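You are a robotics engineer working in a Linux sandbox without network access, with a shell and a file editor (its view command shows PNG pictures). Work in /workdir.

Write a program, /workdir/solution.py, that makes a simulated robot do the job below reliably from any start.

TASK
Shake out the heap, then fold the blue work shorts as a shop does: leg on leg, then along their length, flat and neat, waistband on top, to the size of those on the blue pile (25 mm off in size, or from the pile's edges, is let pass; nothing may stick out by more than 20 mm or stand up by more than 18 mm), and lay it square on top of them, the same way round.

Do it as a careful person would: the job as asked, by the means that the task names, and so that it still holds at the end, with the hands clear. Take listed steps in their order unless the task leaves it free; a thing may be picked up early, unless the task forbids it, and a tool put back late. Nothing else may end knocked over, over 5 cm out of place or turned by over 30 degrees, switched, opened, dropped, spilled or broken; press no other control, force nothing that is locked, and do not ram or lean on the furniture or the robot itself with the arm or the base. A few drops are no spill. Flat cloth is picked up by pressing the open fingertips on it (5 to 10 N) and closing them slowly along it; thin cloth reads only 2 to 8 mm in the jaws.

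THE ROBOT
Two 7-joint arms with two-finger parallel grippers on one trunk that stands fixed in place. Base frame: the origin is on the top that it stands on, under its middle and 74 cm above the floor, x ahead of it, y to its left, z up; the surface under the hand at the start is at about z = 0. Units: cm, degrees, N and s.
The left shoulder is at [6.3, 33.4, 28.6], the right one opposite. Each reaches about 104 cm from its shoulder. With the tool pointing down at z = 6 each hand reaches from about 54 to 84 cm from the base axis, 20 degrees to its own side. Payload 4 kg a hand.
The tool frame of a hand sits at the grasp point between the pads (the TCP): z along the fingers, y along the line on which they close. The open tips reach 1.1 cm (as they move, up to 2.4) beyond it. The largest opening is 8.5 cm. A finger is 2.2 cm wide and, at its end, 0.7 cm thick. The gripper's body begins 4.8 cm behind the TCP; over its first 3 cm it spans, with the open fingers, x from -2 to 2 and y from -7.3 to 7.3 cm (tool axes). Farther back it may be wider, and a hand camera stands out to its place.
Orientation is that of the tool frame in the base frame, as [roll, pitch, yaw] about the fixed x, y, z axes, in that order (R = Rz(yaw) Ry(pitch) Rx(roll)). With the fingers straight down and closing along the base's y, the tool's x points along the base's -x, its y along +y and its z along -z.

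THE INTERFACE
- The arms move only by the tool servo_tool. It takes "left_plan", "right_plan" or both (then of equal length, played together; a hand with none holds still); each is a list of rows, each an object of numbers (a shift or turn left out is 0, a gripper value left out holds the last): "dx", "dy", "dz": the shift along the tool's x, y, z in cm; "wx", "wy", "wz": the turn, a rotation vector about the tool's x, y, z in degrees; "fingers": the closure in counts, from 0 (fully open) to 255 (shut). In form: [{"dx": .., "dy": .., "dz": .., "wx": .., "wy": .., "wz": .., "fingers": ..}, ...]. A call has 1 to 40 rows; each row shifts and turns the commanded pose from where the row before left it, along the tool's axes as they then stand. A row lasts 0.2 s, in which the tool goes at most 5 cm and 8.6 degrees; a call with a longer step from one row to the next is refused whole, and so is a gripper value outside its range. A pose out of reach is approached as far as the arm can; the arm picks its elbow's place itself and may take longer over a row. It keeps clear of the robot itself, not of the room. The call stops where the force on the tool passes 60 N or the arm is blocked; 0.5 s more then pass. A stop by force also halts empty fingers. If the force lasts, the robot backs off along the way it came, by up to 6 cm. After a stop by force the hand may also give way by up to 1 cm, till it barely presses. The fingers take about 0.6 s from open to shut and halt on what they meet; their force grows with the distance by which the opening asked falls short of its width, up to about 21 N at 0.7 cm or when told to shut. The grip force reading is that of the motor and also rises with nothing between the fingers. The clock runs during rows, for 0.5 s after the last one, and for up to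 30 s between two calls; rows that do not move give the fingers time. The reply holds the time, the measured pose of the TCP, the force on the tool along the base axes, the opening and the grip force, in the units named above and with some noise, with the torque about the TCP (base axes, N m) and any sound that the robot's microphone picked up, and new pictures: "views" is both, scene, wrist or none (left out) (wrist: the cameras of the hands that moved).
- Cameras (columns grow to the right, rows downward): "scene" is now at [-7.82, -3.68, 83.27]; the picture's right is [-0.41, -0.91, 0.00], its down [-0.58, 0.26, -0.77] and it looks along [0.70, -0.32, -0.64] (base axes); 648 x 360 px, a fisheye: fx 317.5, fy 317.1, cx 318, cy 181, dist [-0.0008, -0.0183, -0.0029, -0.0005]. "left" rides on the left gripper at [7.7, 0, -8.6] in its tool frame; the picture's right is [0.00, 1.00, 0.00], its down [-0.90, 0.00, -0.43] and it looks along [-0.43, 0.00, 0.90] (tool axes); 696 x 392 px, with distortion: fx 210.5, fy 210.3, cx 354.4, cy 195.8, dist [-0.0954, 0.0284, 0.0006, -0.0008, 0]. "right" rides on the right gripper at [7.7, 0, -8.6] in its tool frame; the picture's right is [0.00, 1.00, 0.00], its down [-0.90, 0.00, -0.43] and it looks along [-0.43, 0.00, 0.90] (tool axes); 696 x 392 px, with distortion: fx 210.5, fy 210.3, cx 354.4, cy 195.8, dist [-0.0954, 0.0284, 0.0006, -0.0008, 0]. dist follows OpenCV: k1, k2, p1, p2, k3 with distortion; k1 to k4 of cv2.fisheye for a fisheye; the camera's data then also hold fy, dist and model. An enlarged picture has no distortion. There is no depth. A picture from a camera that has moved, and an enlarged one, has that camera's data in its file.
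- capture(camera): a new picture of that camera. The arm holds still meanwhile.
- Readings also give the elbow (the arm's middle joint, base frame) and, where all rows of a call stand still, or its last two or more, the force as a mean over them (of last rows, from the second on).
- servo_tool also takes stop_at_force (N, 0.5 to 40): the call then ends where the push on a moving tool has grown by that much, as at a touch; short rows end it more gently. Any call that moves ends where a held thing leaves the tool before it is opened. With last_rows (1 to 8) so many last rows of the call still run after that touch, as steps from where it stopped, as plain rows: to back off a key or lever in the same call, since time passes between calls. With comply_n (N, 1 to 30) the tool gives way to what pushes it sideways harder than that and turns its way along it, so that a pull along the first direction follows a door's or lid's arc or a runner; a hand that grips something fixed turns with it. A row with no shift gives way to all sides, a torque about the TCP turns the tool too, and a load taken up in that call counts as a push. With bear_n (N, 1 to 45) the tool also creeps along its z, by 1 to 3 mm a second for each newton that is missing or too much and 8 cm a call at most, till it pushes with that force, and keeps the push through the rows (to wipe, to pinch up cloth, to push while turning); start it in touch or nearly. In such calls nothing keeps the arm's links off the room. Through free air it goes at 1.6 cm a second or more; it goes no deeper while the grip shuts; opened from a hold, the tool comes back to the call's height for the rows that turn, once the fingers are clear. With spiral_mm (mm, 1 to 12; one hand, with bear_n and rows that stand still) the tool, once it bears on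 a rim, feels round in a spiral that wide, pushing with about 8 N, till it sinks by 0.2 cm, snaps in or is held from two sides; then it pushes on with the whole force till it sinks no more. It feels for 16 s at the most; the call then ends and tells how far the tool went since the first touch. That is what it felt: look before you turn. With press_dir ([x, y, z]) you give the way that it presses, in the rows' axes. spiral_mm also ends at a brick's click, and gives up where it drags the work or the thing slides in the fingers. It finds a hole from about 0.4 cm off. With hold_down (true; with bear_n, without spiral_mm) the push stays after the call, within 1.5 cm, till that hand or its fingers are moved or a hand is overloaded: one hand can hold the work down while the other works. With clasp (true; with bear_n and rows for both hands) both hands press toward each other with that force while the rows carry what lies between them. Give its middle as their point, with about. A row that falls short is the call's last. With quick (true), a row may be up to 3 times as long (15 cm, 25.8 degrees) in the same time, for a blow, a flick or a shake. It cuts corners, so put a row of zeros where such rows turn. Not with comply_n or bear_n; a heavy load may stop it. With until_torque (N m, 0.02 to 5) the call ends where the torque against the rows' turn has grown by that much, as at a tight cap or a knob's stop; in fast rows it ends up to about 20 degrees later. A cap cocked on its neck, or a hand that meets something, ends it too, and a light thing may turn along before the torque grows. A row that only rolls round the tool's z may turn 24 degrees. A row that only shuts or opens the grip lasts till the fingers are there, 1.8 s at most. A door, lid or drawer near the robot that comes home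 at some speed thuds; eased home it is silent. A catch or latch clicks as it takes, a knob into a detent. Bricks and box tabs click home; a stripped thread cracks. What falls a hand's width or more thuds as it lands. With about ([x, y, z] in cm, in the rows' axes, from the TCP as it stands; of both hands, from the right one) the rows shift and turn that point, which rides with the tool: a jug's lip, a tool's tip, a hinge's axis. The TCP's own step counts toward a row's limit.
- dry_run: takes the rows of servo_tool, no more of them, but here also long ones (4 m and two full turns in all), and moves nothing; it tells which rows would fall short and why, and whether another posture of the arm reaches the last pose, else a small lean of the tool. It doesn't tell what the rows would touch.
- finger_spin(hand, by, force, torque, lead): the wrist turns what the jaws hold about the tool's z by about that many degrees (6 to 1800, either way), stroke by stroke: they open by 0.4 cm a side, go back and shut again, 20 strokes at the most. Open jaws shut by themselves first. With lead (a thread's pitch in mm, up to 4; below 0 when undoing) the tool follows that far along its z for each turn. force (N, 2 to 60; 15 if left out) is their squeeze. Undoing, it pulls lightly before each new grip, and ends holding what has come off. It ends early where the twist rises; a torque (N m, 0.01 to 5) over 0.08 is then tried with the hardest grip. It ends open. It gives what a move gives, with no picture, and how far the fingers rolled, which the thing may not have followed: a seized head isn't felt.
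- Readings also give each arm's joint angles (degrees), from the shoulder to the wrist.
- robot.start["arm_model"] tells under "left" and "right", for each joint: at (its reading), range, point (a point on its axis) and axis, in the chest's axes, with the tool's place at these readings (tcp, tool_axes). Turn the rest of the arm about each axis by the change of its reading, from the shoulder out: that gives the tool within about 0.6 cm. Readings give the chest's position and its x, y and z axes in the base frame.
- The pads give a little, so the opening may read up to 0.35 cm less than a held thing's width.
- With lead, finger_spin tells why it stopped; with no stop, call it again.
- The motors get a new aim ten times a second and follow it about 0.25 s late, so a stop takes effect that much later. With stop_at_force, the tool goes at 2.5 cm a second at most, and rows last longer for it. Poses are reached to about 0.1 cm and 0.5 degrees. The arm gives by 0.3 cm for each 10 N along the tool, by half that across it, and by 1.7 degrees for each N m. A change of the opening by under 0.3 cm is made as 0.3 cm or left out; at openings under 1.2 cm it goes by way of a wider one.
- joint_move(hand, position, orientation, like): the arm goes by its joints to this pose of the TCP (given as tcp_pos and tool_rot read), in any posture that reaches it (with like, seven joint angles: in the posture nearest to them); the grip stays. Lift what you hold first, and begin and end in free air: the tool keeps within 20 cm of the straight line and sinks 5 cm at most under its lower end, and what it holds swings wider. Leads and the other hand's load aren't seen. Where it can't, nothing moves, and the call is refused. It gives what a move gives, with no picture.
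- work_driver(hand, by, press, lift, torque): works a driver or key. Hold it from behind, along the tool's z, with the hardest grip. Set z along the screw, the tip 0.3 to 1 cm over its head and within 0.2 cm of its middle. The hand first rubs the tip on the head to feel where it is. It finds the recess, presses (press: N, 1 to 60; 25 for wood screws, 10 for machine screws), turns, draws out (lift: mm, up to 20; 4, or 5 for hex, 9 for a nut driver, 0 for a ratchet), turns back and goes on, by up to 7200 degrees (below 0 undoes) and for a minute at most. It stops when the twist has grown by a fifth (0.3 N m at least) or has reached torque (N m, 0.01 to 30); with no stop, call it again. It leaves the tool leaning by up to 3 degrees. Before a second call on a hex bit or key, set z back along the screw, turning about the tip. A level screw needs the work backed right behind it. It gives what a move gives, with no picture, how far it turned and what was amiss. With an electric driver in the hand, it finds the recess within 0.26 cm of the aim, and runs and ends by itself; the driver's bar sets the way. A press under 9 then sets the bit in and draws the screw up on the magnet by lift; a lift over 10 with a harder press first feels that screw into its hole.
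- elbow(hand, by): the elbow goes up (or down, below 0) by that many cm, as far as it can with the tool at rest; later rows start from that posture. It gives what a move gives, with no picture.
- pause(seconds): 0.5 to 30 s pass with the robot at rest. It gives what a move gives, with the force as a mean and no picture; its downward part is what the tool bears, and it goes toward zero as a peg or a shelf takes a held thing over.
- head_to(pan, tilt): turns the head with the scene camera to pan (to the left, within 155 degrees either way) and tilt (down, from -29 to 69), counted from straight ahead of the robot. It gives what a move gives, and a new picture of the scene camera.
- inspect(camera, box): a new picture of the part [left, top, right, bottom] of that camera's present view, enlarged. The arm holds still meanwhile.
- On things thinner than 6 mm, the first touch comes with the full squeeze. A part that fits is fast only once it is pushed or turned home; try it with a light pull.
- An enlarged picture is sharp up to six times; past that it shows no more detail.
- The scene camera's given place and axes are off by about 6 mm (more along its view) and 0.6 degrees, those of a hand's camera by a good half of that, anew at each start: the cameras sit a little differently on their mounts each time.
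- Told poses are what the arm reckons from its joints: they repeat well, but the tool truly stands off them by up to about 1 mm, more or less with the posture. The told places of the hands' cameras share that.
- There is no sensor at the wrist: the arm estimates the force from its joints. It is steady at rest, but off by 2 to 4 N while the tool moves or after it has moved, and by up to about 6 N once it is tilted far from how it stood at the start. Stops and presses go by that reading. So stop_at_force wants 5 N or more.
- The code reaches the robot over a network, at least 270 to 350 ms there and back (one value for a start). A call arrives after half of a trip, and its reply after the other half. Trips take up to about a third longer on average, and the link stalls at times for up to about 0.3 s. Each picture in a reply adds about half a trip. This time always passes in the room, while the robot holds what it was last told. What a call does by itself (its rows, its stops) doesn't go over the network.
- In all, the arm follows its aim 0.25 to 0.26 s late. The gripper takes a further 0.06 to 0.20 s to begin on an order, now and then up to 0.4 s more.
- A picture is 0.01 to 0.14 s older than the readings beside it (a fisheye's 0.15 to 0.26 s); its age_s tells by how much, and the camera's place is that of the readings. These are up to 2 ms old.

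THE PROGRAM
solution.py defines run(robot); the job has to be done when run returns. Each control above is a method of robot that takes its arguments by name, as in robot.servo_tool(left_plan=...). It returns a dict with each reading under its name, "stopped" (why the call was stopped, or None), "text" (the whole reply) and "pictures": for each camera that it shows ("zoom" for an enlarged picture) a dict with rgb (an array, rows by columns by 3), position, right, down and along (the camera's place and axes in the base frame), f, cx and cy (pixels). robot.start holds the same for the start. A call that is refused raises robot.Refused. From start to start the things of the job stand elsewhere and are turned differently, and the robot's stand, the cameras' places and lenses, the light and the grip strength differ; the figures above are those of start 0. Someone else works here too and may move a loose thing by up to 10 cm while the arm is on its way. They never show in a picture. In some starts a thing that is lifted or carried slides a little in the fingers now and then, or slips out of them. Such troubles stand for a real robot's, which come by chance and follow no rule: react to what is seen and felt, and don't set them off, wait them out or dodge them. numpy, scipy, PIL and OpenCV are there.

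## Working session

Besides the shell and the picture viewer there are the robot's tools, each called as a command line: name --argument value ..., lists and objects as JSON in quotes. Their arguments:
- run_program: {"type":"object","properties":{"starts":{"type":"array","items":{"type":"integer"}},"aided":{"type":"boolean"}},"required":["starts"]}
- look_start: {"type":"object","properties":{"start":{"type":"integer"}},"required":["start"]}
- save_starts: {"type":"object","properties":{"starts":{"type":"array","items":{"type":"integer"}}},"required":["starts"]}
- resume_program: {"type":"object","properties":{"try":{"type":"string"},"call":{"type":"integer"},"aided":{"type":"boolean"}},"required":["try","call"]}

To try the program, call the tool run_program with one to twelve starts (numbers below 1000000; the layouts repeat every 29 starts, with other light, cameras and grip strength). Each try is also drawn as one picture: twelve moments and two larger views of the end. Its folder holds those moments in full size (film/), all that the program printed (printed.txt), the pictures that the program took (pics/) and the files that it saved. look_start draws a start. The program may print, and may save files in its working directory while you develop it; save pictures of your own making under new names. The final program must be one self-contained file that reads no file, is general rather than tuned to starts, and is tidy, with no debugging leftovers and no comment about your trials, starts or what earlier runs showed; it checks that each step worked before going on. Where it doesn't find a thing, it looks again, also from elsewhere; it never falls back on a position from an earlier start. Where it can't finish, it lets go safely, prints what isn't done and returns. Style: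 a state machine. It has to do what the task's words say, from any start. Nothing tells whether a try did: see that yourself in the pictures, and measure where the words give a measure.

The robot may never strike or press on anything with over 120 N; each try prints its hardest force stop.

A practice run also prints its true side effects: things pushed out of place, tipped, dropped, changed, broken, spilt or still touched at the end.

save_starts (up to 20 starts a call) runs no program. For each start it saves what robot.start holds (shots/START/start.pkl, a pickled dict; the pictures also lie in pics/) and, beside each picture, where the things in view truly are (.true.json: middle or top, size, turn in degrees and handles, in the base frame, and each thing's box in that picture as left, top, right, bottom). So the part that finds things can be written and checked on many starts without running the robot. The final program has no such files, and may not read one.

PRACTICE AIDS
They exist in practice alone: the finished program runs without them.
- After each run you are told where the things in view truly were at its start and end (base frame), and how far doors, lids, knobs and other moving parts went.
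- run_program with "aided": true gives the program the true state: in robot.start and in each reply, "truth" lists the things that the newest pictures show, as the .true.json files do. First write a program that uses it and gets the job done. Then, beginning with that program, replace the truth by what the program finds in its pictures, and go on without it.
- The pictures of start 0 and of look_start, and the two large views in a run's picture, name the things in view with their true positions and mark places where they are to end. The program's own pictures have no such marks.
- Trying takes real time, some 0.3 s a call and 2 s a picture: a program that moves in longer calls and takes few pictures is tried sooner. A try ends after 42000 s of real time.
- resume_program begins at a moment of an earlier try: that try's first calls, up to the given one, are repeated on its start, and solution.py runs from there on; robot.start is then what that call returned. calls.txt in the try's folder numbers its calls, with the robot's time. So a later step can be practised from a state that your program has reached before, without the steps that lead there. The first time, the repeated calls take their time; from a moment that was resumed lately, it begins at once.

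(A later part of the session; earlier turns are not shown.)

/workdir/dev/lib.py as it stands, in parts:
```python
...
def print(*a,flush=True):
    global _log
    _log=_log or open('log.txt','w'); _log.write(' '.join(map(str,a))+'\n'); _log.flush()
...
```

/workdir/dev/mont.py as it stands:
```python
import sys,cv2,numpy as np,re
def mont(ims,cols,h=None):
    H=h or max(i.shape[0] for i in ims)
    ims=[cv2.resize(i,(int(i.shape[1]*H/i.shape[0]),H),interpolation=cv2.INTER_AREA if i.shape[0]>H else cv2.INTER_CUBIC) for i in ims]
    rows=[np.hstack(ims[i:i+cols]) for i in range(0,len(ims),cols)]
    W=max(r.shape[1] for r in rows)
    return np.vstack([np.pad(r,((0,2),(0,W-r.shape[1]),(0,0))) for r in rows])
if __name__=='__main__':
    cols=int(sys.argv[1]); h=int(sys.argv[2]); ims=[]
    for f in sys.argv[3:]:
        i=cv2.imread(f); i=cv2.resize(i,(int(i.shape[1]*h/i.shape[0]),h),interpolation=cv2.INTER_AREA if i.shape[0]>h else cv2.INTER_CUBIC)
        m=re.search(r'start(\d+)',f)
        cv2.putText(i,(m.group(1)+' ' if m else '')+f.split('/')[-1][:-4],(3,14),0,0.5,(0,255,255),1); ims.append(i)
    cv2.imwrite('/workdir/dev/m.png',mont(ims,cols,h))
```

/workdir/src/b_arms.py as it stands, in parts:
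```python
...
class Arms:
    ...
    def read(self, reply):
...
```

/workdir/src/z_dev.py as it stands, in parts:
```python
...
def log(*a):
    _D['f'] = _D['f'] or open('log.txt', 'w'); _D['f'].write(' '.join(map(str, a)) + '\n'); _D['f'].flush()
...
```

```bash
cd /workdir && grep -n -B6 -A6 "SHORT" runs/042_start4/log.txt | cut -c1-900; grep -n -B3 -A6 "SHORT" runs/042_start8/log.txt | cut -c1-900; grep -h "^plan" runs/042_start*/log.txt
```

```text
32-show pair t 115.6 cpu 1982 | l [59.7,17.5,11.0,15.1,-0.1,0.1] F[-1,1,-3] w0.35 J[18,42,4,76,-3,61,-29] | r [73.2,-32.8,11.1,14.7,-0.2,0.0] F[0,1,-1] w0.72 J[3,60,9,40,-8,81,18]
33-   T [[58.4, 17.2, 11.8], [67.7, -34.1, 7.0], [34.0, -37.8, 0.5], [24.1, -1.0, 1.0]] neck [27.6, -19.2, 0.4] top 13.8 open 0.68 box [[73.4, -32.7], [61.3, 17.9], [24.0, -1.0], [34.0, -37.8]]
34-== lay_open
35-pinch t 127.2 cpu 2163 | l [27.5,-2.5,0.3,-75.4,0.4,-0.3] F[1,0,8] w1.07 J[48,40,-15,112,21,29,-3] | r [36.1,-34.9,0.3,104.7,0.5,0.1] F[0,1,8] w1.07 J[-10,33,-8,134,16,14,92]
36-whang t 134.4 cpu 2313 | l [72.9,-7.8,52.4,-135.0,41.6,-25.4] F[2,-2,-3] w0.35 J[24,36,-21,34,18,63,98] | r [49.1,-31.5,52.7,45.2,13.7,0.4] F[1,2,-2] w1.0 J[-6,11,-11,51,3,105,41]
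37-   T [[81.4, -8.6, 8.5], [49.8, -33.4, 8.5], [47.2, -32.2, 51.2], [73.4, -5.4, 50.8]] neck [59.3, -17.3, 51.5] top 54.4 open 0.15 box [[82.6, -8.7], [73.4, -5.4], [46.1, -35.0], [47.9, -36.8]]
38:SHORT 2.6 time: 139.1 | left_tcp_pos: [41.21, 23.62, 5.91] | left_tool_rot: [-176.9, 0.9, -135.9] | left_ft_force: [9.5, -14.0, 38.9] | left_wrist_torque: [-0.5, -0.42, -0.18] | left_width: 0.75 | left_grip_force: 17.7 | left_joint angles: [1.7, 31.3, -16.5, 123.6, 19.2, 24.2, 102.8] | left_elbow: [27.71, 32.89, 64.62] | right_tcp_pos: [16.31, 0.98, 3.94] | right_tool_rot: [-180.0, -0.1, 44.7] | right_ft_force: [1.1, -2.0, 1.2] | right_wrist_torque: [0.3, 0.04, -0.05] | right_width: 1.0 | right_grip_force: 20.7 | right_joint angles: [61.7, 34.6, -15.4, 123.0, 21.2, 24.8, -49.1] | right_elbow: [17.8, -12.38, 63.31] | left joints allow a turn about the tool's z of: [120.0, -360.0] | right joints allow a turn about the tool's z of: [200.0, -270.0] | chest position: [-0.03, -0.02, 28.57] | chest axes: [[1.0, 0.0, 0.0005], [0.0, 1.0, 0.0003], [-0.0005, -0.0003, 1.0]] | head pan, tilt: [-0.
39-SETBACK a move was stopped: stopped in row 1 (left hand): the force on the tool passed its limit at 73 N (the readings are from after the stop); the commanded pose is now the measured one
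40-setback t 140.4 cpu 2439 | l [41.0,23.8,3.3,-135.6,2.7,-1.3] F[0,1,0] w0.33 J[2,31,-16,124,20,24,102] | r [16.4,1.0,1.6,44.7,0.0,0.1] F[0,-1,1] w1.0 J[61,34,-16,123,21,25,-49]
41-== recover
42-== shake_out
43-pile 0.079 [54.2 17.3] 91.2
44-hang L 54.9 t 158.4 cpu 2813 | l [29.1,-27.0,78.9,-10.2,25.2,-65.2] F[2,0,-2] w0.35 J[94,14,46,37,-25,63,-50] | r [40.0,-56.0,26.0,-0.3,-0.1,-0.2] F[0,0,1] w5.0 J[-35,16,-1,93,1,72,33]
59-   T [[29.3, -19.0, 0.3], [73.2, -29.7, 12.9], [65.2, 7.7, 12.8], [49.0, -6.8, 0.1]] neck [64.3, 1.0, 1.6] top 13.7 open 0.56 box [[76.1, -29.1], [70.9, 9.5], [31.7, 1.4], [27.4, -20.2]]
60-== take_apex
61-apex ['left', 'right'] ['left', 'right']
62:SHORT 14.8 time: 184.3 | left_tcp_pos: [38.9, -14.78, 13.81] | left_tool_rot: [179.8, 0.3, -88.8] | left_ft_force: [1.8, 1.0, 1.4] | left_wrist_torque: [-0.05, 0.36, -0.01] | left_width: 5.97 | left_grip_force: 0.0 | left_joint angles: [40.5, 49.0, -30.9, 69.5, 24.7, 68.1, 17.1] | left_elbow: [30.41, 13.0, 56.41] | left hand out of reach, approached as far as the arm can: row 8 (row 8: the arm would meet the other arm; short by 4.3 cm and 12.0 degrees) | right_tcp_pos: [74.31, -29.4, 13.46] | right_tool_rot: [179.6, -0.1, 10.1] | right_ft_force: [0.1, -1.1, -1.4] | right_wrist_torque: [0.32, -0.03, -0.04] | right_width: 0.32 | right_grip_force: 11.0 | right_joint angles: [13.9, 64.4, 41.9, 36.4, -36.7, 86.9, 19.6] | right_elbow: [43.19, -24.49, 46.39] | left joints allow a turn about the tool's z of: [10.0, -130.0] | chest position: [-0.02, 0.0, 28.58] | chest axes: [[1.0, 0.0, 0.0], 
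63-pinch t 195.0 cpu 4265 | l [29.4,-17.9,0.2,-117.1,0.6,-0.3] F[0,0,8] w0.43 J[49,55,-30,81,32,52,28] | r [74.3,-29.4,11.0,10.1,0.2,-0.4] F[0,-1,-1] w0.32 J[14,64,42,36,-37,87,20]
64-== lay_pair
65-span 54.0
66-== check_pair
67-band 31.4
68-  width 34.3 turns [42. 85.] off 4 cornered False whole False
plan right ([29.0, -21.0], 70.0, 1.7) ([29.0, 6.0], -70.0, 1.0) ([71.0, -21.0], 15.0, 0.1) ([32.0, -21.0], 65.0, 1.9) ([26.0, -16.0], 20.0, 5.3)
plan right ([29.0, -21.0], 70.0, 1.7) ([30.0, 3.0], -70.0, 1.0) ([71.0, -26.0], 10.0, 0.0) ([34.0, -22.0], 60.0, 1.6) ([29.0, -21.0], 25.0, 3.1)
plan left ([29.0, -26.0], 40.0, 2.6) ([40.0, -4.0], -50.0, 2.2) ([66.0, -8.0], 15.0, 2.0) ([24.0, 9.0], -30.0, 2.9) ([18.0, -15.0], -30.0, 1.0)
plan left ([29.0, -12.0], 80.0, 1.5) ([32.0, 2.0], -50.0, 1.6) ([71.0, -9.0], 10.0, 0.0) ([26.0, 8.0], -35.0, 2.0) ([22.0, -12.0], -35.0, 0.4)
plan left ([29.0, -12.0], 70.0, 1.2) ([35.0, 0.0], -50.0, 1.6) ([71.0, 9.0], -10.0, 0.1) ([30.0, 14.0], -55.0, 1.5) ([22.0, -8.0], -45.0, 0.6)
plan left ([29.0, -26.0], 40.0, 2.7) ([38.0, -3.0], -50.0, 1.9) ([68.0, -8.0], 20.0, 3.2) ([24.0, -4.0], -5.0, 4.0) ([17.0, -14.0], -30.0, 0.7)
plan left ([29.0, -15.0], 80.0, 1.5) ([35.0, 0.0], -50.0, 1.6) ([70.0, -10.0], 10.0, 0.1) ([26.0, 8.0], -35.0, 2.4) ([22.0, -14.0], -35.0, 0.4)
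plan left ([29.0, -21.0], 80.0, 2.0) ([40.0, -4.0], -40.0, 1.8) ([68.0, -8.0], 15.0, 0.9) ([29.0, 14.0], -40.0, 2.6) ([22.0, -10.0], -40.0, 0.5)
plan right ([29.0, -8.0], 70.0, 1.0) ([29.0, 26.0], -80.0, 3.0) ([76.0, 26.0], 5.0, 4.7) ([28.0, 3.0], 45.0, 8.0) ([41.0, -9.0], 40.0, 2.4)
plan left ([29.0, -27.0], 40.0, 2.9) ([40.0, -6.0], -40.0, 2.0) ([66.0, -8.0], 15.0, 2.0) ([28.0, 14.0], -45.0, 3.1) ([22.0, -14.0], -35.0, 0.4)
plan left ([28.0, -20.0], 80.0, 2.3) ([40.0, -4.0], -40.0, 1.8) ([66.0, -8.0], 15.0, 1.3) ([28.0, 6.0], -25.0, 3.0) ([23.0, -15.0], -30.0, 0.4)
plan left ([29.0, -12.0], 70.0, 1.2) ([38.0, -3.0], -40.0, 1.7) ([71.0, -10.0], 10.0, 0.0) ([29.0, 10.0], -50.0, 2.1) ([22.0, -8.0], -45.0, 0.6)
plan right ([30.0, -6.0], 90.0, 1.5) ([32.0, 2.0], -70.0, 1.0) ([72.0, -14.0], 15.0, 0.0) ([32.0, -22.0], 60.0, 1.4) ([40.0, -28.0], 45.0, 3.2)
```

```bash
cd /workdir && ls runs/042_start13/pics | sed -n 1,200p | tr '\n' ' '; python3 dev/mont.py 4 380 runs/042_start0/v09_halved.jpg runs/042_start0/v08_hhang.jpg runs/042_start0/v07_gap.jpg runs/042_start0/v06_open.jpg runs/042_start9/v11_halved.jpg runs/042_start9/v10_hhang.jpg runs/042_start9/v09_gap.jpg runs/042_start9/v08_open.jpg $(ls runs/042_start1/*halved.jpg | head -1) $(ls runs/042_start1/*hhang.jpg | head -1) $(ls runs/042_start1/*gap.jpg | head -1) $(ls runs/042_start1/*open.jpg | head -1) $(ls runs/042_start13/*halved.jpg | head -1) $(ls runs/042_start13/*hhang.jpg | head -1) $(ls runs/042_start13/*gap.jpg | head -1) $(ls runs/042_start13/*open.jpg | head -1)
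```

```text
000_left.json 000_left.png 000_right.json 000_right.png 000_scene.json 000_scene.png 005_scene.json 005_scene.png 007_zoom.json 007_zoom.png 008_zoom.json 008_zoom.png 011_zoom.json 011_zoom.png 012_zoom.json 012_zoom.png 014_scene.json 014_scene.png 015_scene.json 015_scene.png 022_scene.json 022_scene.png 024_zoom.json 024_zoom.png 036_zoom.json 036_zoom.png 049_zoom.json 049_zoom.png 057_zoom.json 057_zoom.png 062_zoom.json 062_zoom.png 068_zoom.json 068_zoom.png 075_zoom.json 075_zoom.png 080_zoom.json 080_zoom.png 081_zoom.json 081_zoom.png 084_left.json 084_left.png 085_zoom.json 085_zoom.png 098_scene.json 098_scene.png 104_scene.json 104_scene.png 106_zoom.json 106_zoom.png 113_scene.json 113_scene.png 115_zoom.json 115_zoom.png 122_scene.json 122_scene.png 124_zoom.json 124_zoom.png 131_scene.json 131_scene.png 133_zoom.json 133_zoom.png 140_scene.json 140_scene.png 144_zoom.json 144_zoom.png 153_scene.json 153_scene.png 157_zoom.json 157_zoom.png 166_scene.json 166_scene.png 170_zoom.json 170_zoom.png 179_scene.json 179_scene.png 183_zoom.json 183_zoom.png 192_scene.json 192_scene.png 196_zoom.json 196_zoom.png 205_scene.json 205_scene.png 209_zoom.json 209_zoom.png 217_scene.json 217_scene.png 221_zoom.json 221_zoom.png 
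```

View /workdir/dev/m.png

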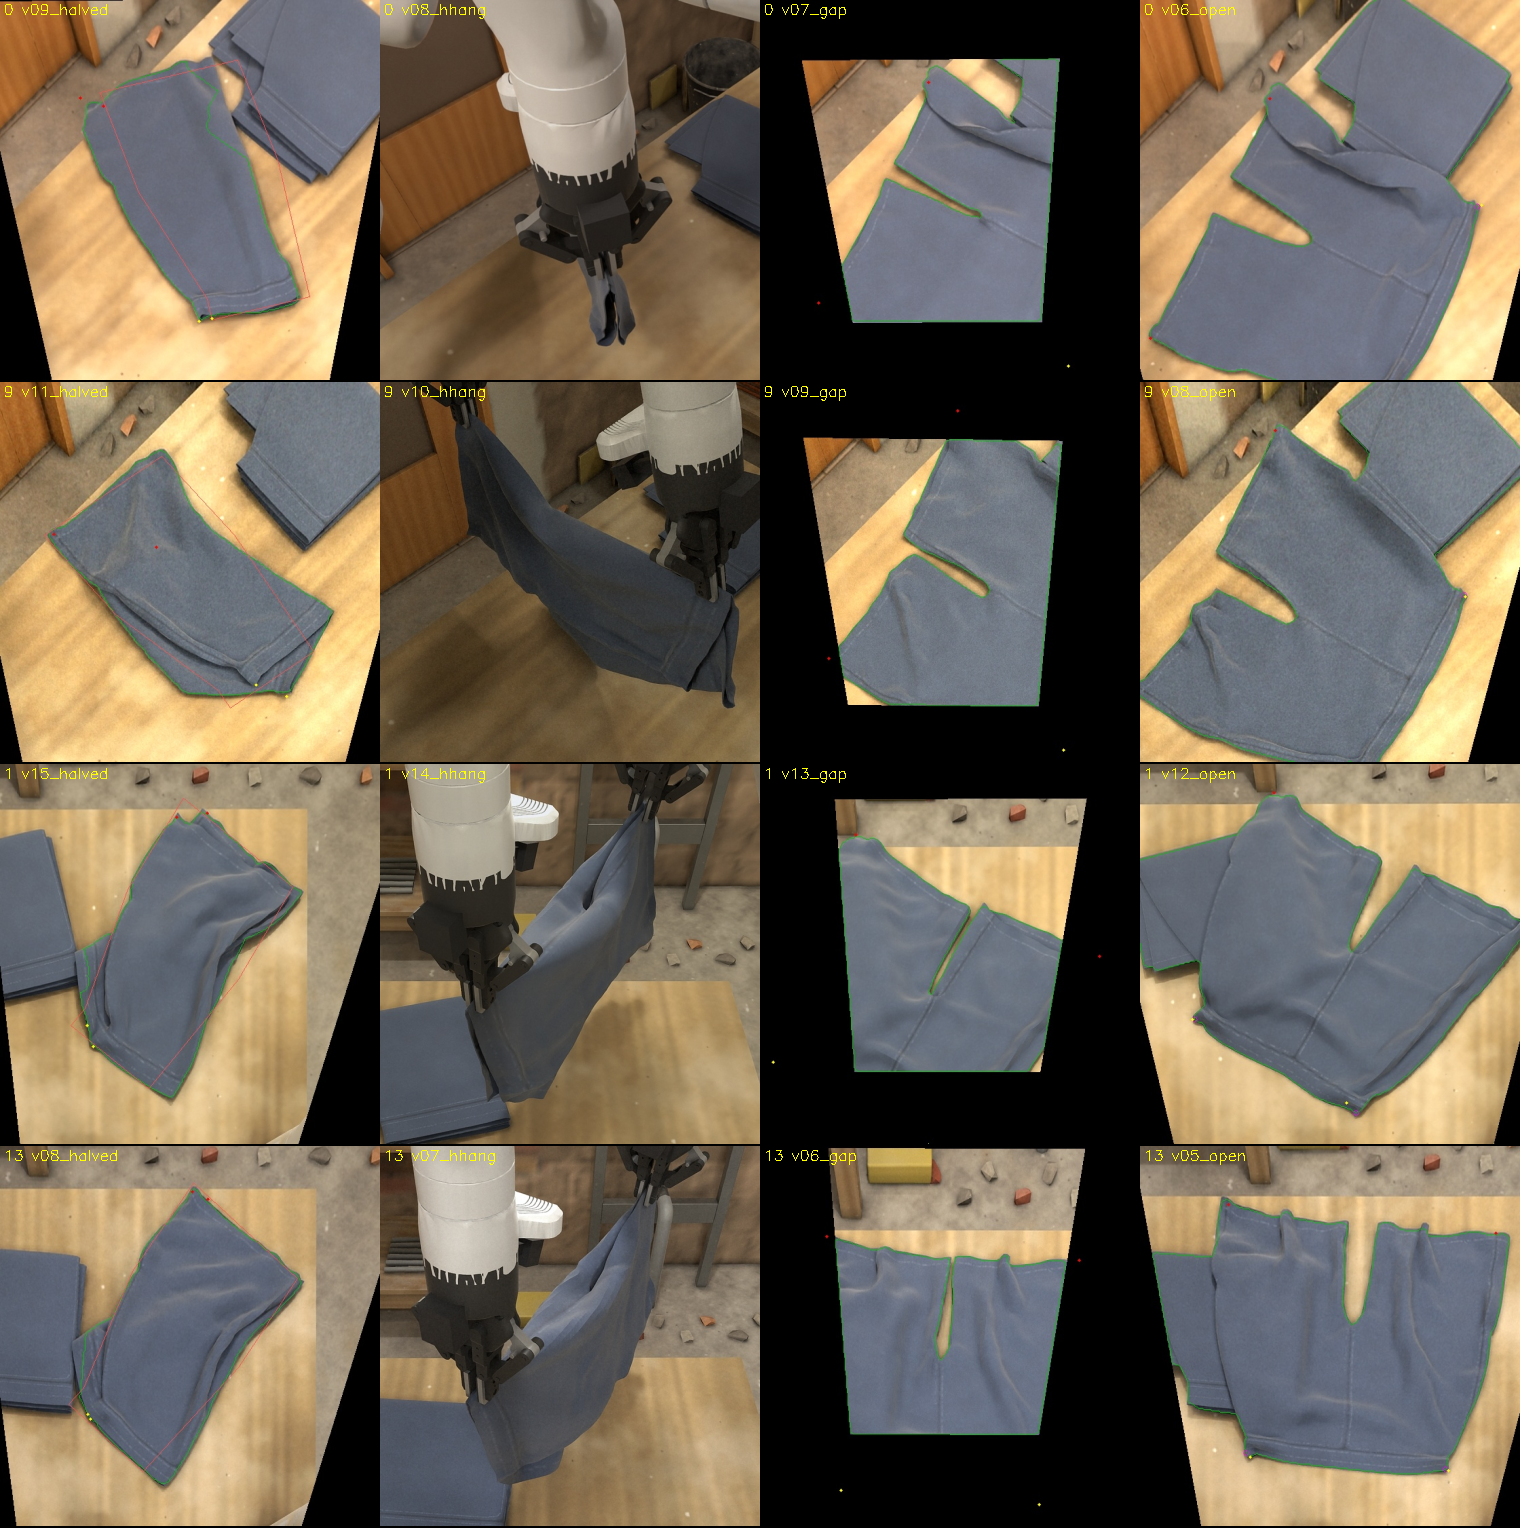

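```bash
cd /workdir && cat > dev/pairs.py <<'E'
"""Pair views with both hems in hand."""
import glob,re,json,sys,numpy as np
N=['H0','H1','W0','W1']
for d in sorted(sum([glob.glob(f'runs/{n}_start*') for n in sys.argv[1:]],[])):
    L=open(d+'/log.txt').read().split('\n'); files=sorted(glob.glob(d+'/v*_pair.jpg')); k=0
    for i,l in enumerate(L):
        if l.startswith('show pair'):
            f=files[k]; k+=1
            C=np.array(json.loads(L[i+1][5:].split(' neck')[0])); g=[]
            for h,p,w in re.findall(r'\| ([lr]) (\[[^]]*\]) F\S+ w([\d.]+)',l):
                p=np.array(json.loads(p))[:3]; q=np.linalg.norm(C-p,axis=1); g.append((N[q.argmin()],round(q.min())))
            if sorted(x[0] for x in g)==['H0','H1'] and max(x[1] for x in g)<12:
                nxt=[x for x in L[i:i+6] if x.startswith('==')]
                print(f,g,'trueW %.1f'%np.linalg.norm(C[2,:2]-C[3,:2]),L[i-2] if L[i-2].startswith('band') else '',L[i-1],nxt[:1])
E
python3 dev/pairs.py 042
```

```text
runs/042_start0/v03_pair.jpg [('H0', 4), ('H1', 1)] trueW 37.2 band 34.3   width 36.0 turns [59. 69.] off -18 cornered True whole True ['== lay_pair']
runs/042_start0/v04_pair.jpg [('H0', 3), ('H1', 1)] trueW 37.6 band 35.0   width 36.7 turns [58. 68.] off -19 cornered True whole True ['== lay_open']
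runs/042_start0/v15_pair.jpg [('H0', 3), ('H1', 1)] trueW 37.9 band 32.8   width 36.9 turns [57. 68.] off 2 cornered True whole True ['== lay_open']
runs/042_start0/v19_pair.jpg [('H0', 4), ('H1', 3)] trueW 36.9 band 33.9   width 36.0 turns [60. 69.] off -11 cornered True whole True ['== lay_open']
runs/042_start0/v23_pair.jpg [('H1', 4), ('H0', 3)] trueW 38.2 band 33.9   width 37.3 turns [50. 51.] off -7 cornered True whole True ['== lay_open']
runs/042_start1/v09_pair.jpg [('H1', 2), ('H0', 3)] trueW 23.7 band 24.0   width 24.6 turns [79. 47.] off 12 cornered False whole False ['== lay_pair']
runs/042_start1/v10_pair.jpg [('H1', 2), ('H0', 3)] trueW 32.7 band 32.1   width 34.3 turns [68. 72.] off 5 cornered True whole True ['== lay_open']
runs/042_start1/v17_pair.jpg [('H0', 1), ('H1', 4)] trueW 16.2 band 16.4   width 22.6 turns [ 3. 95.] off -9 cornered False whole False ['== lay_pair']
runs/042_start1/v18_pair.jpg [('H0', 1), ('H1', 4)] trueW 15.1 band 17.8   width 35.9 turns [48. 81.] off -5 cornered False whole False ['== lay_pair']
runs/042_start1/v19_pair.jpg [('H0', 1), ('H1', 4)] trueW 12.2 band 15.9   width 18.2 turns [11. 82.] off -3 cornered False whole False ['== take_apex']
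runs/042_start1/v23_pair.jpg [('H1', 8), ('H0', 2)] trueW 28.2 band 27.9   width 29.2 turns [89. 73.] off 5 cornered False whole False ['== lay_pair']
runs/042_start1/v24_pair.jpg [('H1', 8), ('H0', 2)] trueW 35.7 band 34.5   width 36.0 turns [88. 74.] off -1 cornered True whole True ['== lay_open']
runs/042_start10/v03_pair.jpg [('H0', 1), ('H1', 1)] trueW 37.2 band 34.6   width 36.7 turns [57. 70.] off -1 cornered True whole True ['== lay_open']
runs/042_start10/v08_pair.jpg [('H0', 2), ('H1', 3)] trueW 21.4 band 25.0   width 26.3 turns [57. 56.] off 6 cornered False whole False ['== lay_pair']
runs/042_start10/v09_pair.jpg [('H0', 2), ('H1', 3)] trueW 23.1 band 26.7   width 28.3 turns [58. 60.] off 4 cornered False whole False ['== lay_pair']
runs/042_start10/v10_pair.jpg [('H0', 2), ('H1', 3)] trueW 21.6 band 26.0   width 27.8 turns [62. 66.] off 4 cornered False whole False ['== take_apex']
runs/042_start10/v13_pair.jpg [('H1', 0), ('H0', 2)] trueW 37.4 band 33.3   width 37.2 turns [55. 71.] off -1 cornered True whole True ['== lay_open']
runs/042_start11/v05_pair.jpg [('H0', 3), ('H1', 0)] trueW 25.7 band 15.4   width 16.8 turns [44. 80.] off -0 cornered False whole False ['== take_apex']
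runs/042_start11/v09_pair.jpg [('H0', 2), ('H1', 2)] trueW 36.4 band 33.5   width 36.1 turns [69. 78.] off -10 cornered True whole True ['== lay_open']
runs/042_start13/v03_pair.jpg [('H0', 2), ('H1', 7)] trueW 37.4 band 34.4   width 36.1 turns [55. 72.] off 1 cornered True whole True ['== lay_open']
runs/042_start16/v03_pair.jpg [('H1', 3), ('H0', 3)] trueW 38.1 band 35.4   width 37.4 turns [76. 71.] off -1 cornered True whole True ['== lay_open']
runs/042_start16/v20_pair.jpg [('H0', 2), ('H1', 3)] trueW 36.8 band 26.6   width 36.5 turns [35. 58.] off 1 cornered False whole True ['== lay_open']
runs/042_start16/v27_pair.jpg [('H1', 3), ('H0', 6)] trueW 35.3 band 31.3   width 36.2 turns [75. 62.] off 1 cornered True whole True ['== lay_open']
runs/042_start18/v03_pair.jpg [('H1', 4), ('H0', 1)] trueW 38.2 band 35.7   width 37.6 turns [74. 70.] off 25 cornered True whole True ['== lay_open']
runs/042_start19/v03_pair.jpg [('H0', 1), ('H1', 3)] trueW 33.6 band 31.4   width 34.1 turns [65. 44.] off -25 cornered False whole False ['== lay_pair']
runs/042_start19/v04_pair.jpg [('H0', 1), ('H1', 3)] trueW 33.1 band 28.8   width 31.7 turns [67. 38.] off -31 cornered False whole False ['== take_apex']
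runs/042_start19/v07_pair.jpg [('H1', 3), ('H0', 1)] trueW 32.5 band 33.0   width 34.6 turns [78. 70.] off -0 cornered True whole True ['== lay_open']
runs/042_start19/v14_pair.jpg [('H0', 11), ('H1', 3)] trueW 27.0 band 21.6   width 26.7 turns [55. 78.] off 2 cornered False whole False ['== lay_pair']
runs/042_start19/v15_pair.jpg [('H0', 11), ('H1', 2)] trueW 36.0 band 30.2   width 35.7 turns [56. 76.] off -1 cornered True whole True ['== lay_open']
runs/042_start4/v03_pair.jpg [('H0', 2), ('H1', 7)] trueW 38.1 band 35.3   width 37.5 turns [62. 72.] off -0 cornered True whole True ['== lay_open']
runs/042_start4/v07_pair.jpg [('H0', 3), ('H1', 1)] trueW 37.6 band 32.9   width 36.7 turns [70. 68.] off -0 cornered True whole True ['== lay_open']
runs/042_start4/v12_pair.jpg [('H1', 3), ('H0', 3)] trueW 38.1 band 35.6   width 37.3 turns [62. 71.] off 4 cornered True whole True ['== lay_open']
runs/042_start6/v03_pair.jpg [('H1', 1), ('H0', 3)] trueW 37.9 band 22.1   width 29.9 turns [75. 80.] off 28 cornered False whole False ['== lay_pair']
runs/042_start6/v04_pair.jpg [('H1', 1), ('H0', 3)] trueW 38.1 band 21.1   width 29.7 turns [75. 74.] off 26 cornered False whole False ['== lay_pair']
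runs/042_start6/v05_pair.jpg [('H1', 1), ('H0', 3)] trueW 37.8 band 24.1   width 31.3 turns [71. 67.] off 25 cornered True whole False ['== lay_pair']
runs/042_start6/v06_pair.jpg [('H1', 1), ('H0', 3)] trueW 36.7 band 22.5   width 33.8 turns [76. 64.] off 28 cornered True whole False ['== take_apex']
runs/042_start6/v08_pair.jpg [('H1', 2), ('H0', 7)] trueW 32.4 band 9.4   width 15.2 turns [22. 17.] off -2 cornered False whole False ['== take_apex']
runs/042_start6/v10_pair.jpg [('H1', 4), ('H0', 8)] trueW 25.3  band 0.0 ['== take_apex']
runs/042_start6/v15_pair.jpg [('H1', 3), ('H0', 3)] trueW 34.1 band 29.4   width 33.0 turns [90. 87.] off -5 cornered True whole False ['== lay_pair']
runs/042_start6/v16_pair.jpg [('H1', 3), ('H0', 3)] trueW 35.6 band 31.7   width 34.9 turns [98. 82.] off -5 cornered True whole True ['== lay_open']
runs/042_start6/v24_pair.jpg [('H1', 3), ('H0', 3)] trueW 28.1  band 4.6 ['== take_apex']
runs/042_start8/v07_pair.jpg [('H0', 1), ('H1', 2)] trueW 35.2 band 31.4   width 34.3 turns [42. 85.] off 4 cornered False whole False ['== lay_pair']
runs/042_start8/v08_pair.jpg [('H0', 2), ('H1', 2)] trueW 35.4 band 30.3   width 35.0 turns [49. 78.] off 7 cornered True whole True ['== lay_open']
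runs/042_start9/v06_pair.jpg [('H0', 2), ('H1', 2)] trueW 35.8 band 27.2   width 35.1 turns [77. 55.] off -3 cornered True whole True ['== lay_open']
runs/042_start9/v17_pair.jpg [('H1', 3), ('H0', 2)] trueW 36.1 band 34.1   width 36.1 turns [68. 69.] off 1 cornered True whole True ['== lay_open']
```

```bash
cd /workdir && python3 dev/mont.py 4 390 runs/042_start1/v17_pair.jpg runs/042_start1/v18_pair.jpg runs/042_start1/v19_pair.jpg runs/042_start10/v08_pair.jpg runs/042_start10/v10_pair.jpg runs/042_start11/v05_pair.jpg runs/042_start19/v03_pair.jpg runs/042_start19/v04_pair.jpg runs/042_start6/v03_pair.jpg runs/042_start6/v06_pair.jpg runs/042_start6/v08_pair.jpg runs/042_start6/v10_pair.jpg runs/042_start6/v16_pair.jpg runs/042_start6/v24_pair.jpg runs/042_start1/v10_pair.jpg runs/042_start19/v07_pair.jpg
```

```text
(no output)
```

View /workdir/dev/m.png

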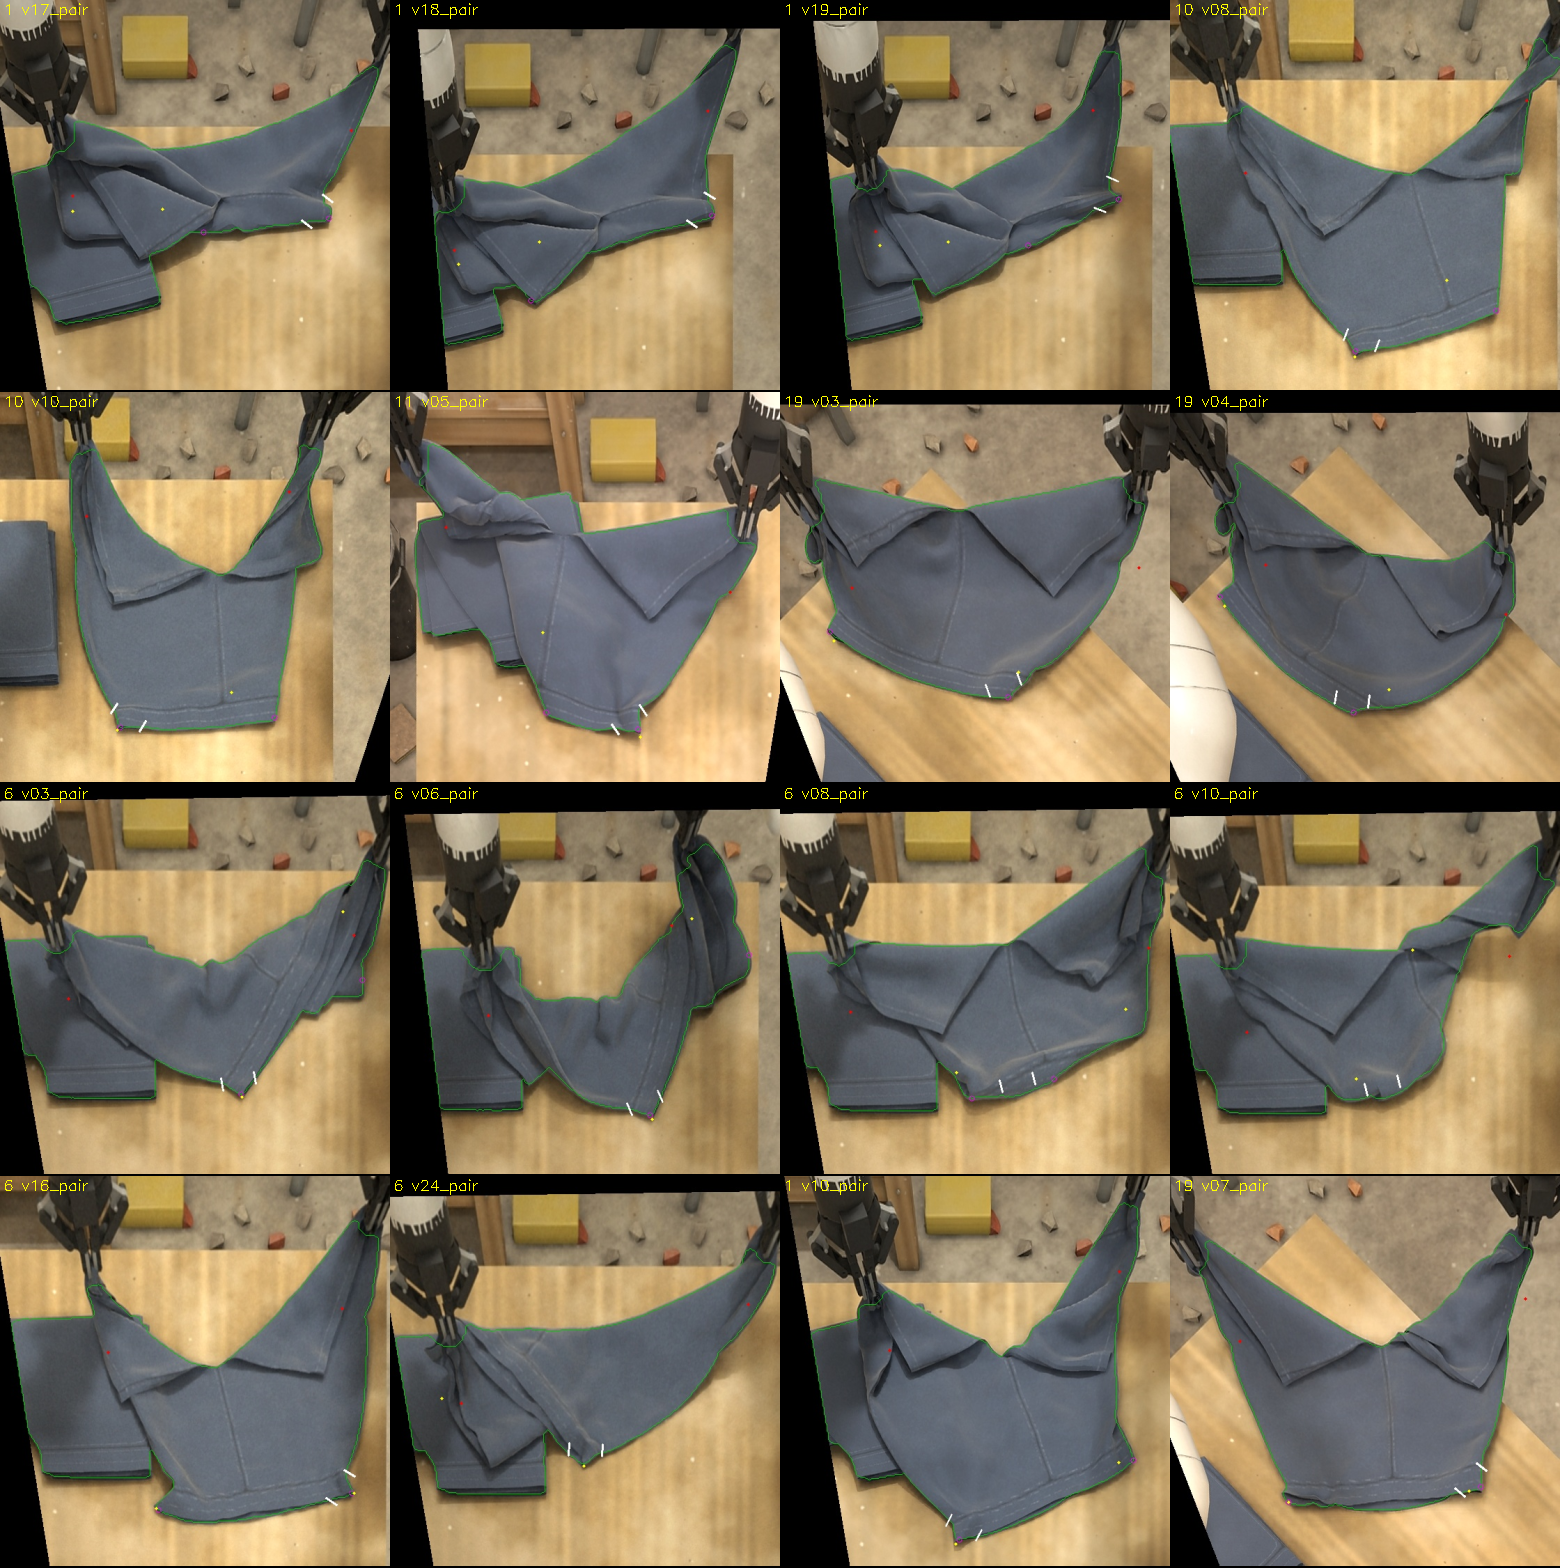

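```bash
cd /workdir && diff src_039/d_job.py src/d_job.py | head -150; grep -n "def release" -A10 src_039/b_arms.py
```

```text
18c18
< CROSS_FOLD = 26.6       # from the waist
---
> CROSS_FOLD = 26.4       # from the waist, at the side seams
21c21,29
< TIME_LIMIT = 720        # s; after that the shorts aren't shaken out again
---
> # How thick a pinch reads that holds both legs: side by side at the hems, and leg on leg.
> TWO_HEMS, TWO_LEGS, TWO_PLEATS = 0.305, 0.425, 1.0
> 
> # Where the folded shorts are patted, in the axes of HALVED: waistband, middle fold, cross fold, side seam.
> PATS = [(2.3, 19.5), (2.3, 17.5), (2.3, 15.5), (2.3, 3), (2.3, 1), (8, 1.5), (14, 1.5), (19, 1.5),
>         (23, 1.5), (23.2, 4.5), (23.5, 9), (23.8, 14), (24.1, 19), (24.4, 23.5), (24.6, 26.5),
>         (19, 24.5), (13.5, 22.5), (15, 28.5), (9, 28.5), (8, 20), (14, 12), (14, 8.5), (14, 5), (2.3, 2)]
> 
> TIME_LIMIT = 1000       # s; after that the shorts aren't shaken out again
33a42
>         self.doubled = False        # whether leg may still lie on leg while the shorts are shaken out
69c78,79
<         arms.pinch({hand: Grip(place, bearing(place - shoulder(hand)[:2]), 8.0)}, over=0.3)
---
>         opening, self.doubled = LIGHT_PINCH if self.doubled else 8.0, False
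>         arms.pinch({hand: Grip(place, bearing(place - shoulder(hand)[:2]), opening)}, over=0.3)
75c85
<         self.holder, self.tails = hand, 0
---
>         self.holder, self.tails, self.misses = hand, 0, 0
104c114
<         length = (self.length + (66 if self.tails else 59)) / 2
---
>         length = self.length + min(((66 if self.tails else 59) - self.length) / 2, 5) - 4 * (self.misses % 3)
111c121,122
<         grips = choose_yaws({picker: tail_grip(mask, -spot.way, 2.5)})
---
>         light = self.length < 46 and self.tails > 0 and self.misses % 2 == 0
>         grips = choose_yaws({picker: tail_grip(mask, -spot.way, 2.5, light)})
113,115c124,125
<         if not eye.free(grips[picker].place, 2):
<             return self.shake_out
<         arms.pinch(grips)
---
>         if eye.free(grips[picker].place, 2):
>             arms.pinch(grips)
116a127
>             self.misses += 1
118,119c129,130
<         self.tails += 1
<         if self.length > VAR['long'] or self.tails > 2:
---
>         self.tails, self.misses = self.tails + 1, 0
>         if self.length > 51 or self.tails > 2:
137c148
<         hold = Hold(arms, np.clip(arms.span(), 28, min(span, 44)), yaw=-90)
---
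>         hold = Hold(arms, np.clip(arms.span(), 24, min(span, 44)), yaw=-90)
162c173
<             self.open_lays = 0
---
>             self.open_lays = self.regrips = 0
164a176,177
>             if len(marks) == 1 and value_at(eye.off_pile, self.apex.place) < 3:
>                 marks = np.r_[marks, marks + 9 * unit(spot.local(eye.pile[0]) - marks[0])]
177c190,191
<         able = [hand for hand in hands if efforts({hand: place[None], OTHER[hand]: arms.xy(OTHER[hand])[None]}) < 10]
---
>         able = [hand for hand in hands if dist(place, arms.xy(OTHER[hand])) > 22
>                 and efforts({hand: place[None], OTHER[hand]: arms.xy(OTHER[hand])[None]}) < 10]
201c215
<         hold.release(-VAR['wsweep'] * spot.way, 4.0)
---
>         hold.release(-1.5 * spot.way, 4.0)
235c249
<             return self.lay_halved
---
>             return self.take_middle
251a266,280
>     def take_middle(self):
>         """Pinches the middle of the waistband with one hand, and both legs' inner hems with the other."""
>         lying, waist_hand, (u, v) = self.lying, self.plan.waist_hand, self.hem
>         more = 0.7 * self.regrips
>         grips = {waist_hand: Grip(lying.at(2.0 + more, 0), lying.angle, 4.5 + more),
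>                  OTHER[waist_hand]: Grip(lying.at(u - more, v), lying.angle,
>                                          np.clip(self.gap + VAR['hstrip'] + more, 5.5, 8.5))}
>         if self.arms.grasp(choose_yaws(grips, endwise(self.plan.halved.at, 0, waist_hand)), TWO_HEMS):
>             self.regrips = 0
>             return self.lay_halved
>         self.regrips += 1
>         if self.regrips > 2:
>             raise Setback("one hand can't get hold of both legs")
>         return self.check_open
> 
254,258c283
<         arms, spot, lying, waist_hand = self.arms, self.plan.halved, self.lying, self.plan.waist_hand
<         grips = {waist_hand: Grip(lying.at(2.0, 0), lying.angle, 4.5),
<                  OTHER[waist_hand]: Grip(lying.at(*self.hem), lying.angle, np.clip(self.gap + 4.2, 5.5, 8.5))}
<         arms.pinch(choose_yaws(grips, endwise(spot.at, 0, waist_hand)))
<         arms.check_hold()
---
>         arms, spot = self.arms, self.plan.halved
260c285,286
<         hold.carry(endwise(spot.at, HALVED_PATH[0][0] - 10, waist_hand), 38)
---
>         hold.carry(endwise(spot.at, HALVED_PATH[0][0] - 10, self.plan.waist_hand), 38)
>         note('carried')  #DEV
262a289,290
>         if not arms.thickness_within(TWO_HEMS):
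>             raise Setback("a leg slipped out of the fingers")
283a312
>             self.doubled = True
286c315
<         return self.lay_on_pile
---
>         return self.take_cross_fold
288,290c317,319
<     def lay_on_pile(self):
<         """Lifts the shorts by their cross fold and lays them on the pile, waistband on top."""
<         arms, lying, points = self.arms, self.lying, self.points
---
>     def take_cross_fold(self):
>         """Pinches both ends of the cross fold, which slants so that the folded shorts get the pile's width."""
>         lying, points = self.lying, self.points
295,297c324,327
<         skew = np.clip((FOLDED_WIDTH - hem[1]) / (2 * max(hem[0] - CROSS_FOLD, 8)), -0.03, 0.07)
<         marks = {hand: (CROSS_FOLD + skew * (v - 13), v - VAR['finset'] * SIDE[hand]) for hand, v in ends.items()}
<         log('fold', np.round(list(ends.values()), 1), hem.round(1), skew.round(3))  #DEV
---
>         slant = np.clip((FOLDED_WIDTH + 0.9 - hem[1]) / (2 * max(hem[0] - CROSS_FOLD, 8)), 0, 0.08)
>         shift, opening = ((0, 5.2), (-0.8, 4.6), (0.5, 6.2))[self.regrips]
>         marks = {hand: (CROSS_FOLD + shift + slant * (v - 24), v - 2.5 * SIDE[hand]) for hand, v in ends.items()}
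>         log('fold', np.round(list(ends.values()), 1), hem.round(1), slant.round(3))  #DEV
299,301c329,331
<         self.goal = Spot(placed((-FOLDED_WIDTH / 2, 13.7), centre, angle), angle - 90)
<         places = {hand: self.goal.at(u - VAR['fback'], v) for hand, (u, v) in marks.items()}
<         grips = {hand: Grip(lying.at(*mark), lying.angle + 90 - np.degrees(skew), VAR['fopen'])
---
>         self.goal = Spot(placed((-FOLDED_WIDTH / 2, 13.4), centre, angle), angle - 90)
>         self.places = {hand: self.goal.at(u - 1.5, v) for hand, (u, v) in marks.items()}
>         grips = {hand: Grip(lying.at(*mark), lying.angle + 90 - np.degrees(slant), opening)
303,304c333,344
<         arms.pinch(choose_yaws(grips, places), over=0.4, force=9)
<         arms.check_hold()
---
>         most = TWO_PLEATS if self.regrips < 2 else np.inf
>         if self.arms.grasp(choose_yaws(grips, self.places), TWO_LEGS, most, over=0.4, force=9):
>             return self.lay_on_pile
>         self.regrips += 1
>         if self.regrips > 2:
>             self.doubled = True
>             raise Setback("the hands can't get hold of both legs")
>         return self.check_halved
382:    def release(self, sweep, opening):
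383-        """Opens the hands and sweeps each a little way, so that the pinched pleat falls over."""
384-        arms, paths = self.arms, {}
385-        for hand in HANDS:
386-            pose = raised(arms.poses[hand], 0.4 * opening * abs(arms.axes(hand)[2, 1]))
387-            paths[hand] = [eased(hand, shifted(pose, share * sweep)) for share in (0, 0.2, 0.6, 1, 1)]
388-        arms.play(paths, closure(opening), quick=True)
```

```bash
cd /workdir && python3 dev/mont.py 4 390 runs/042_start13/pics/104_scene.png runs/042_start13/pics/106_zoom.png runs/042_start13/pics/081_zoom.png runs/042_start13/pics/085_zoom.png runs/042_start9/film/10_494s.png runs/042_start9/film/11_582s.png runs/042_start9/v24_fhang.jpg runs/042_start9/v27_final.jpg
```

```text
(no output)
```

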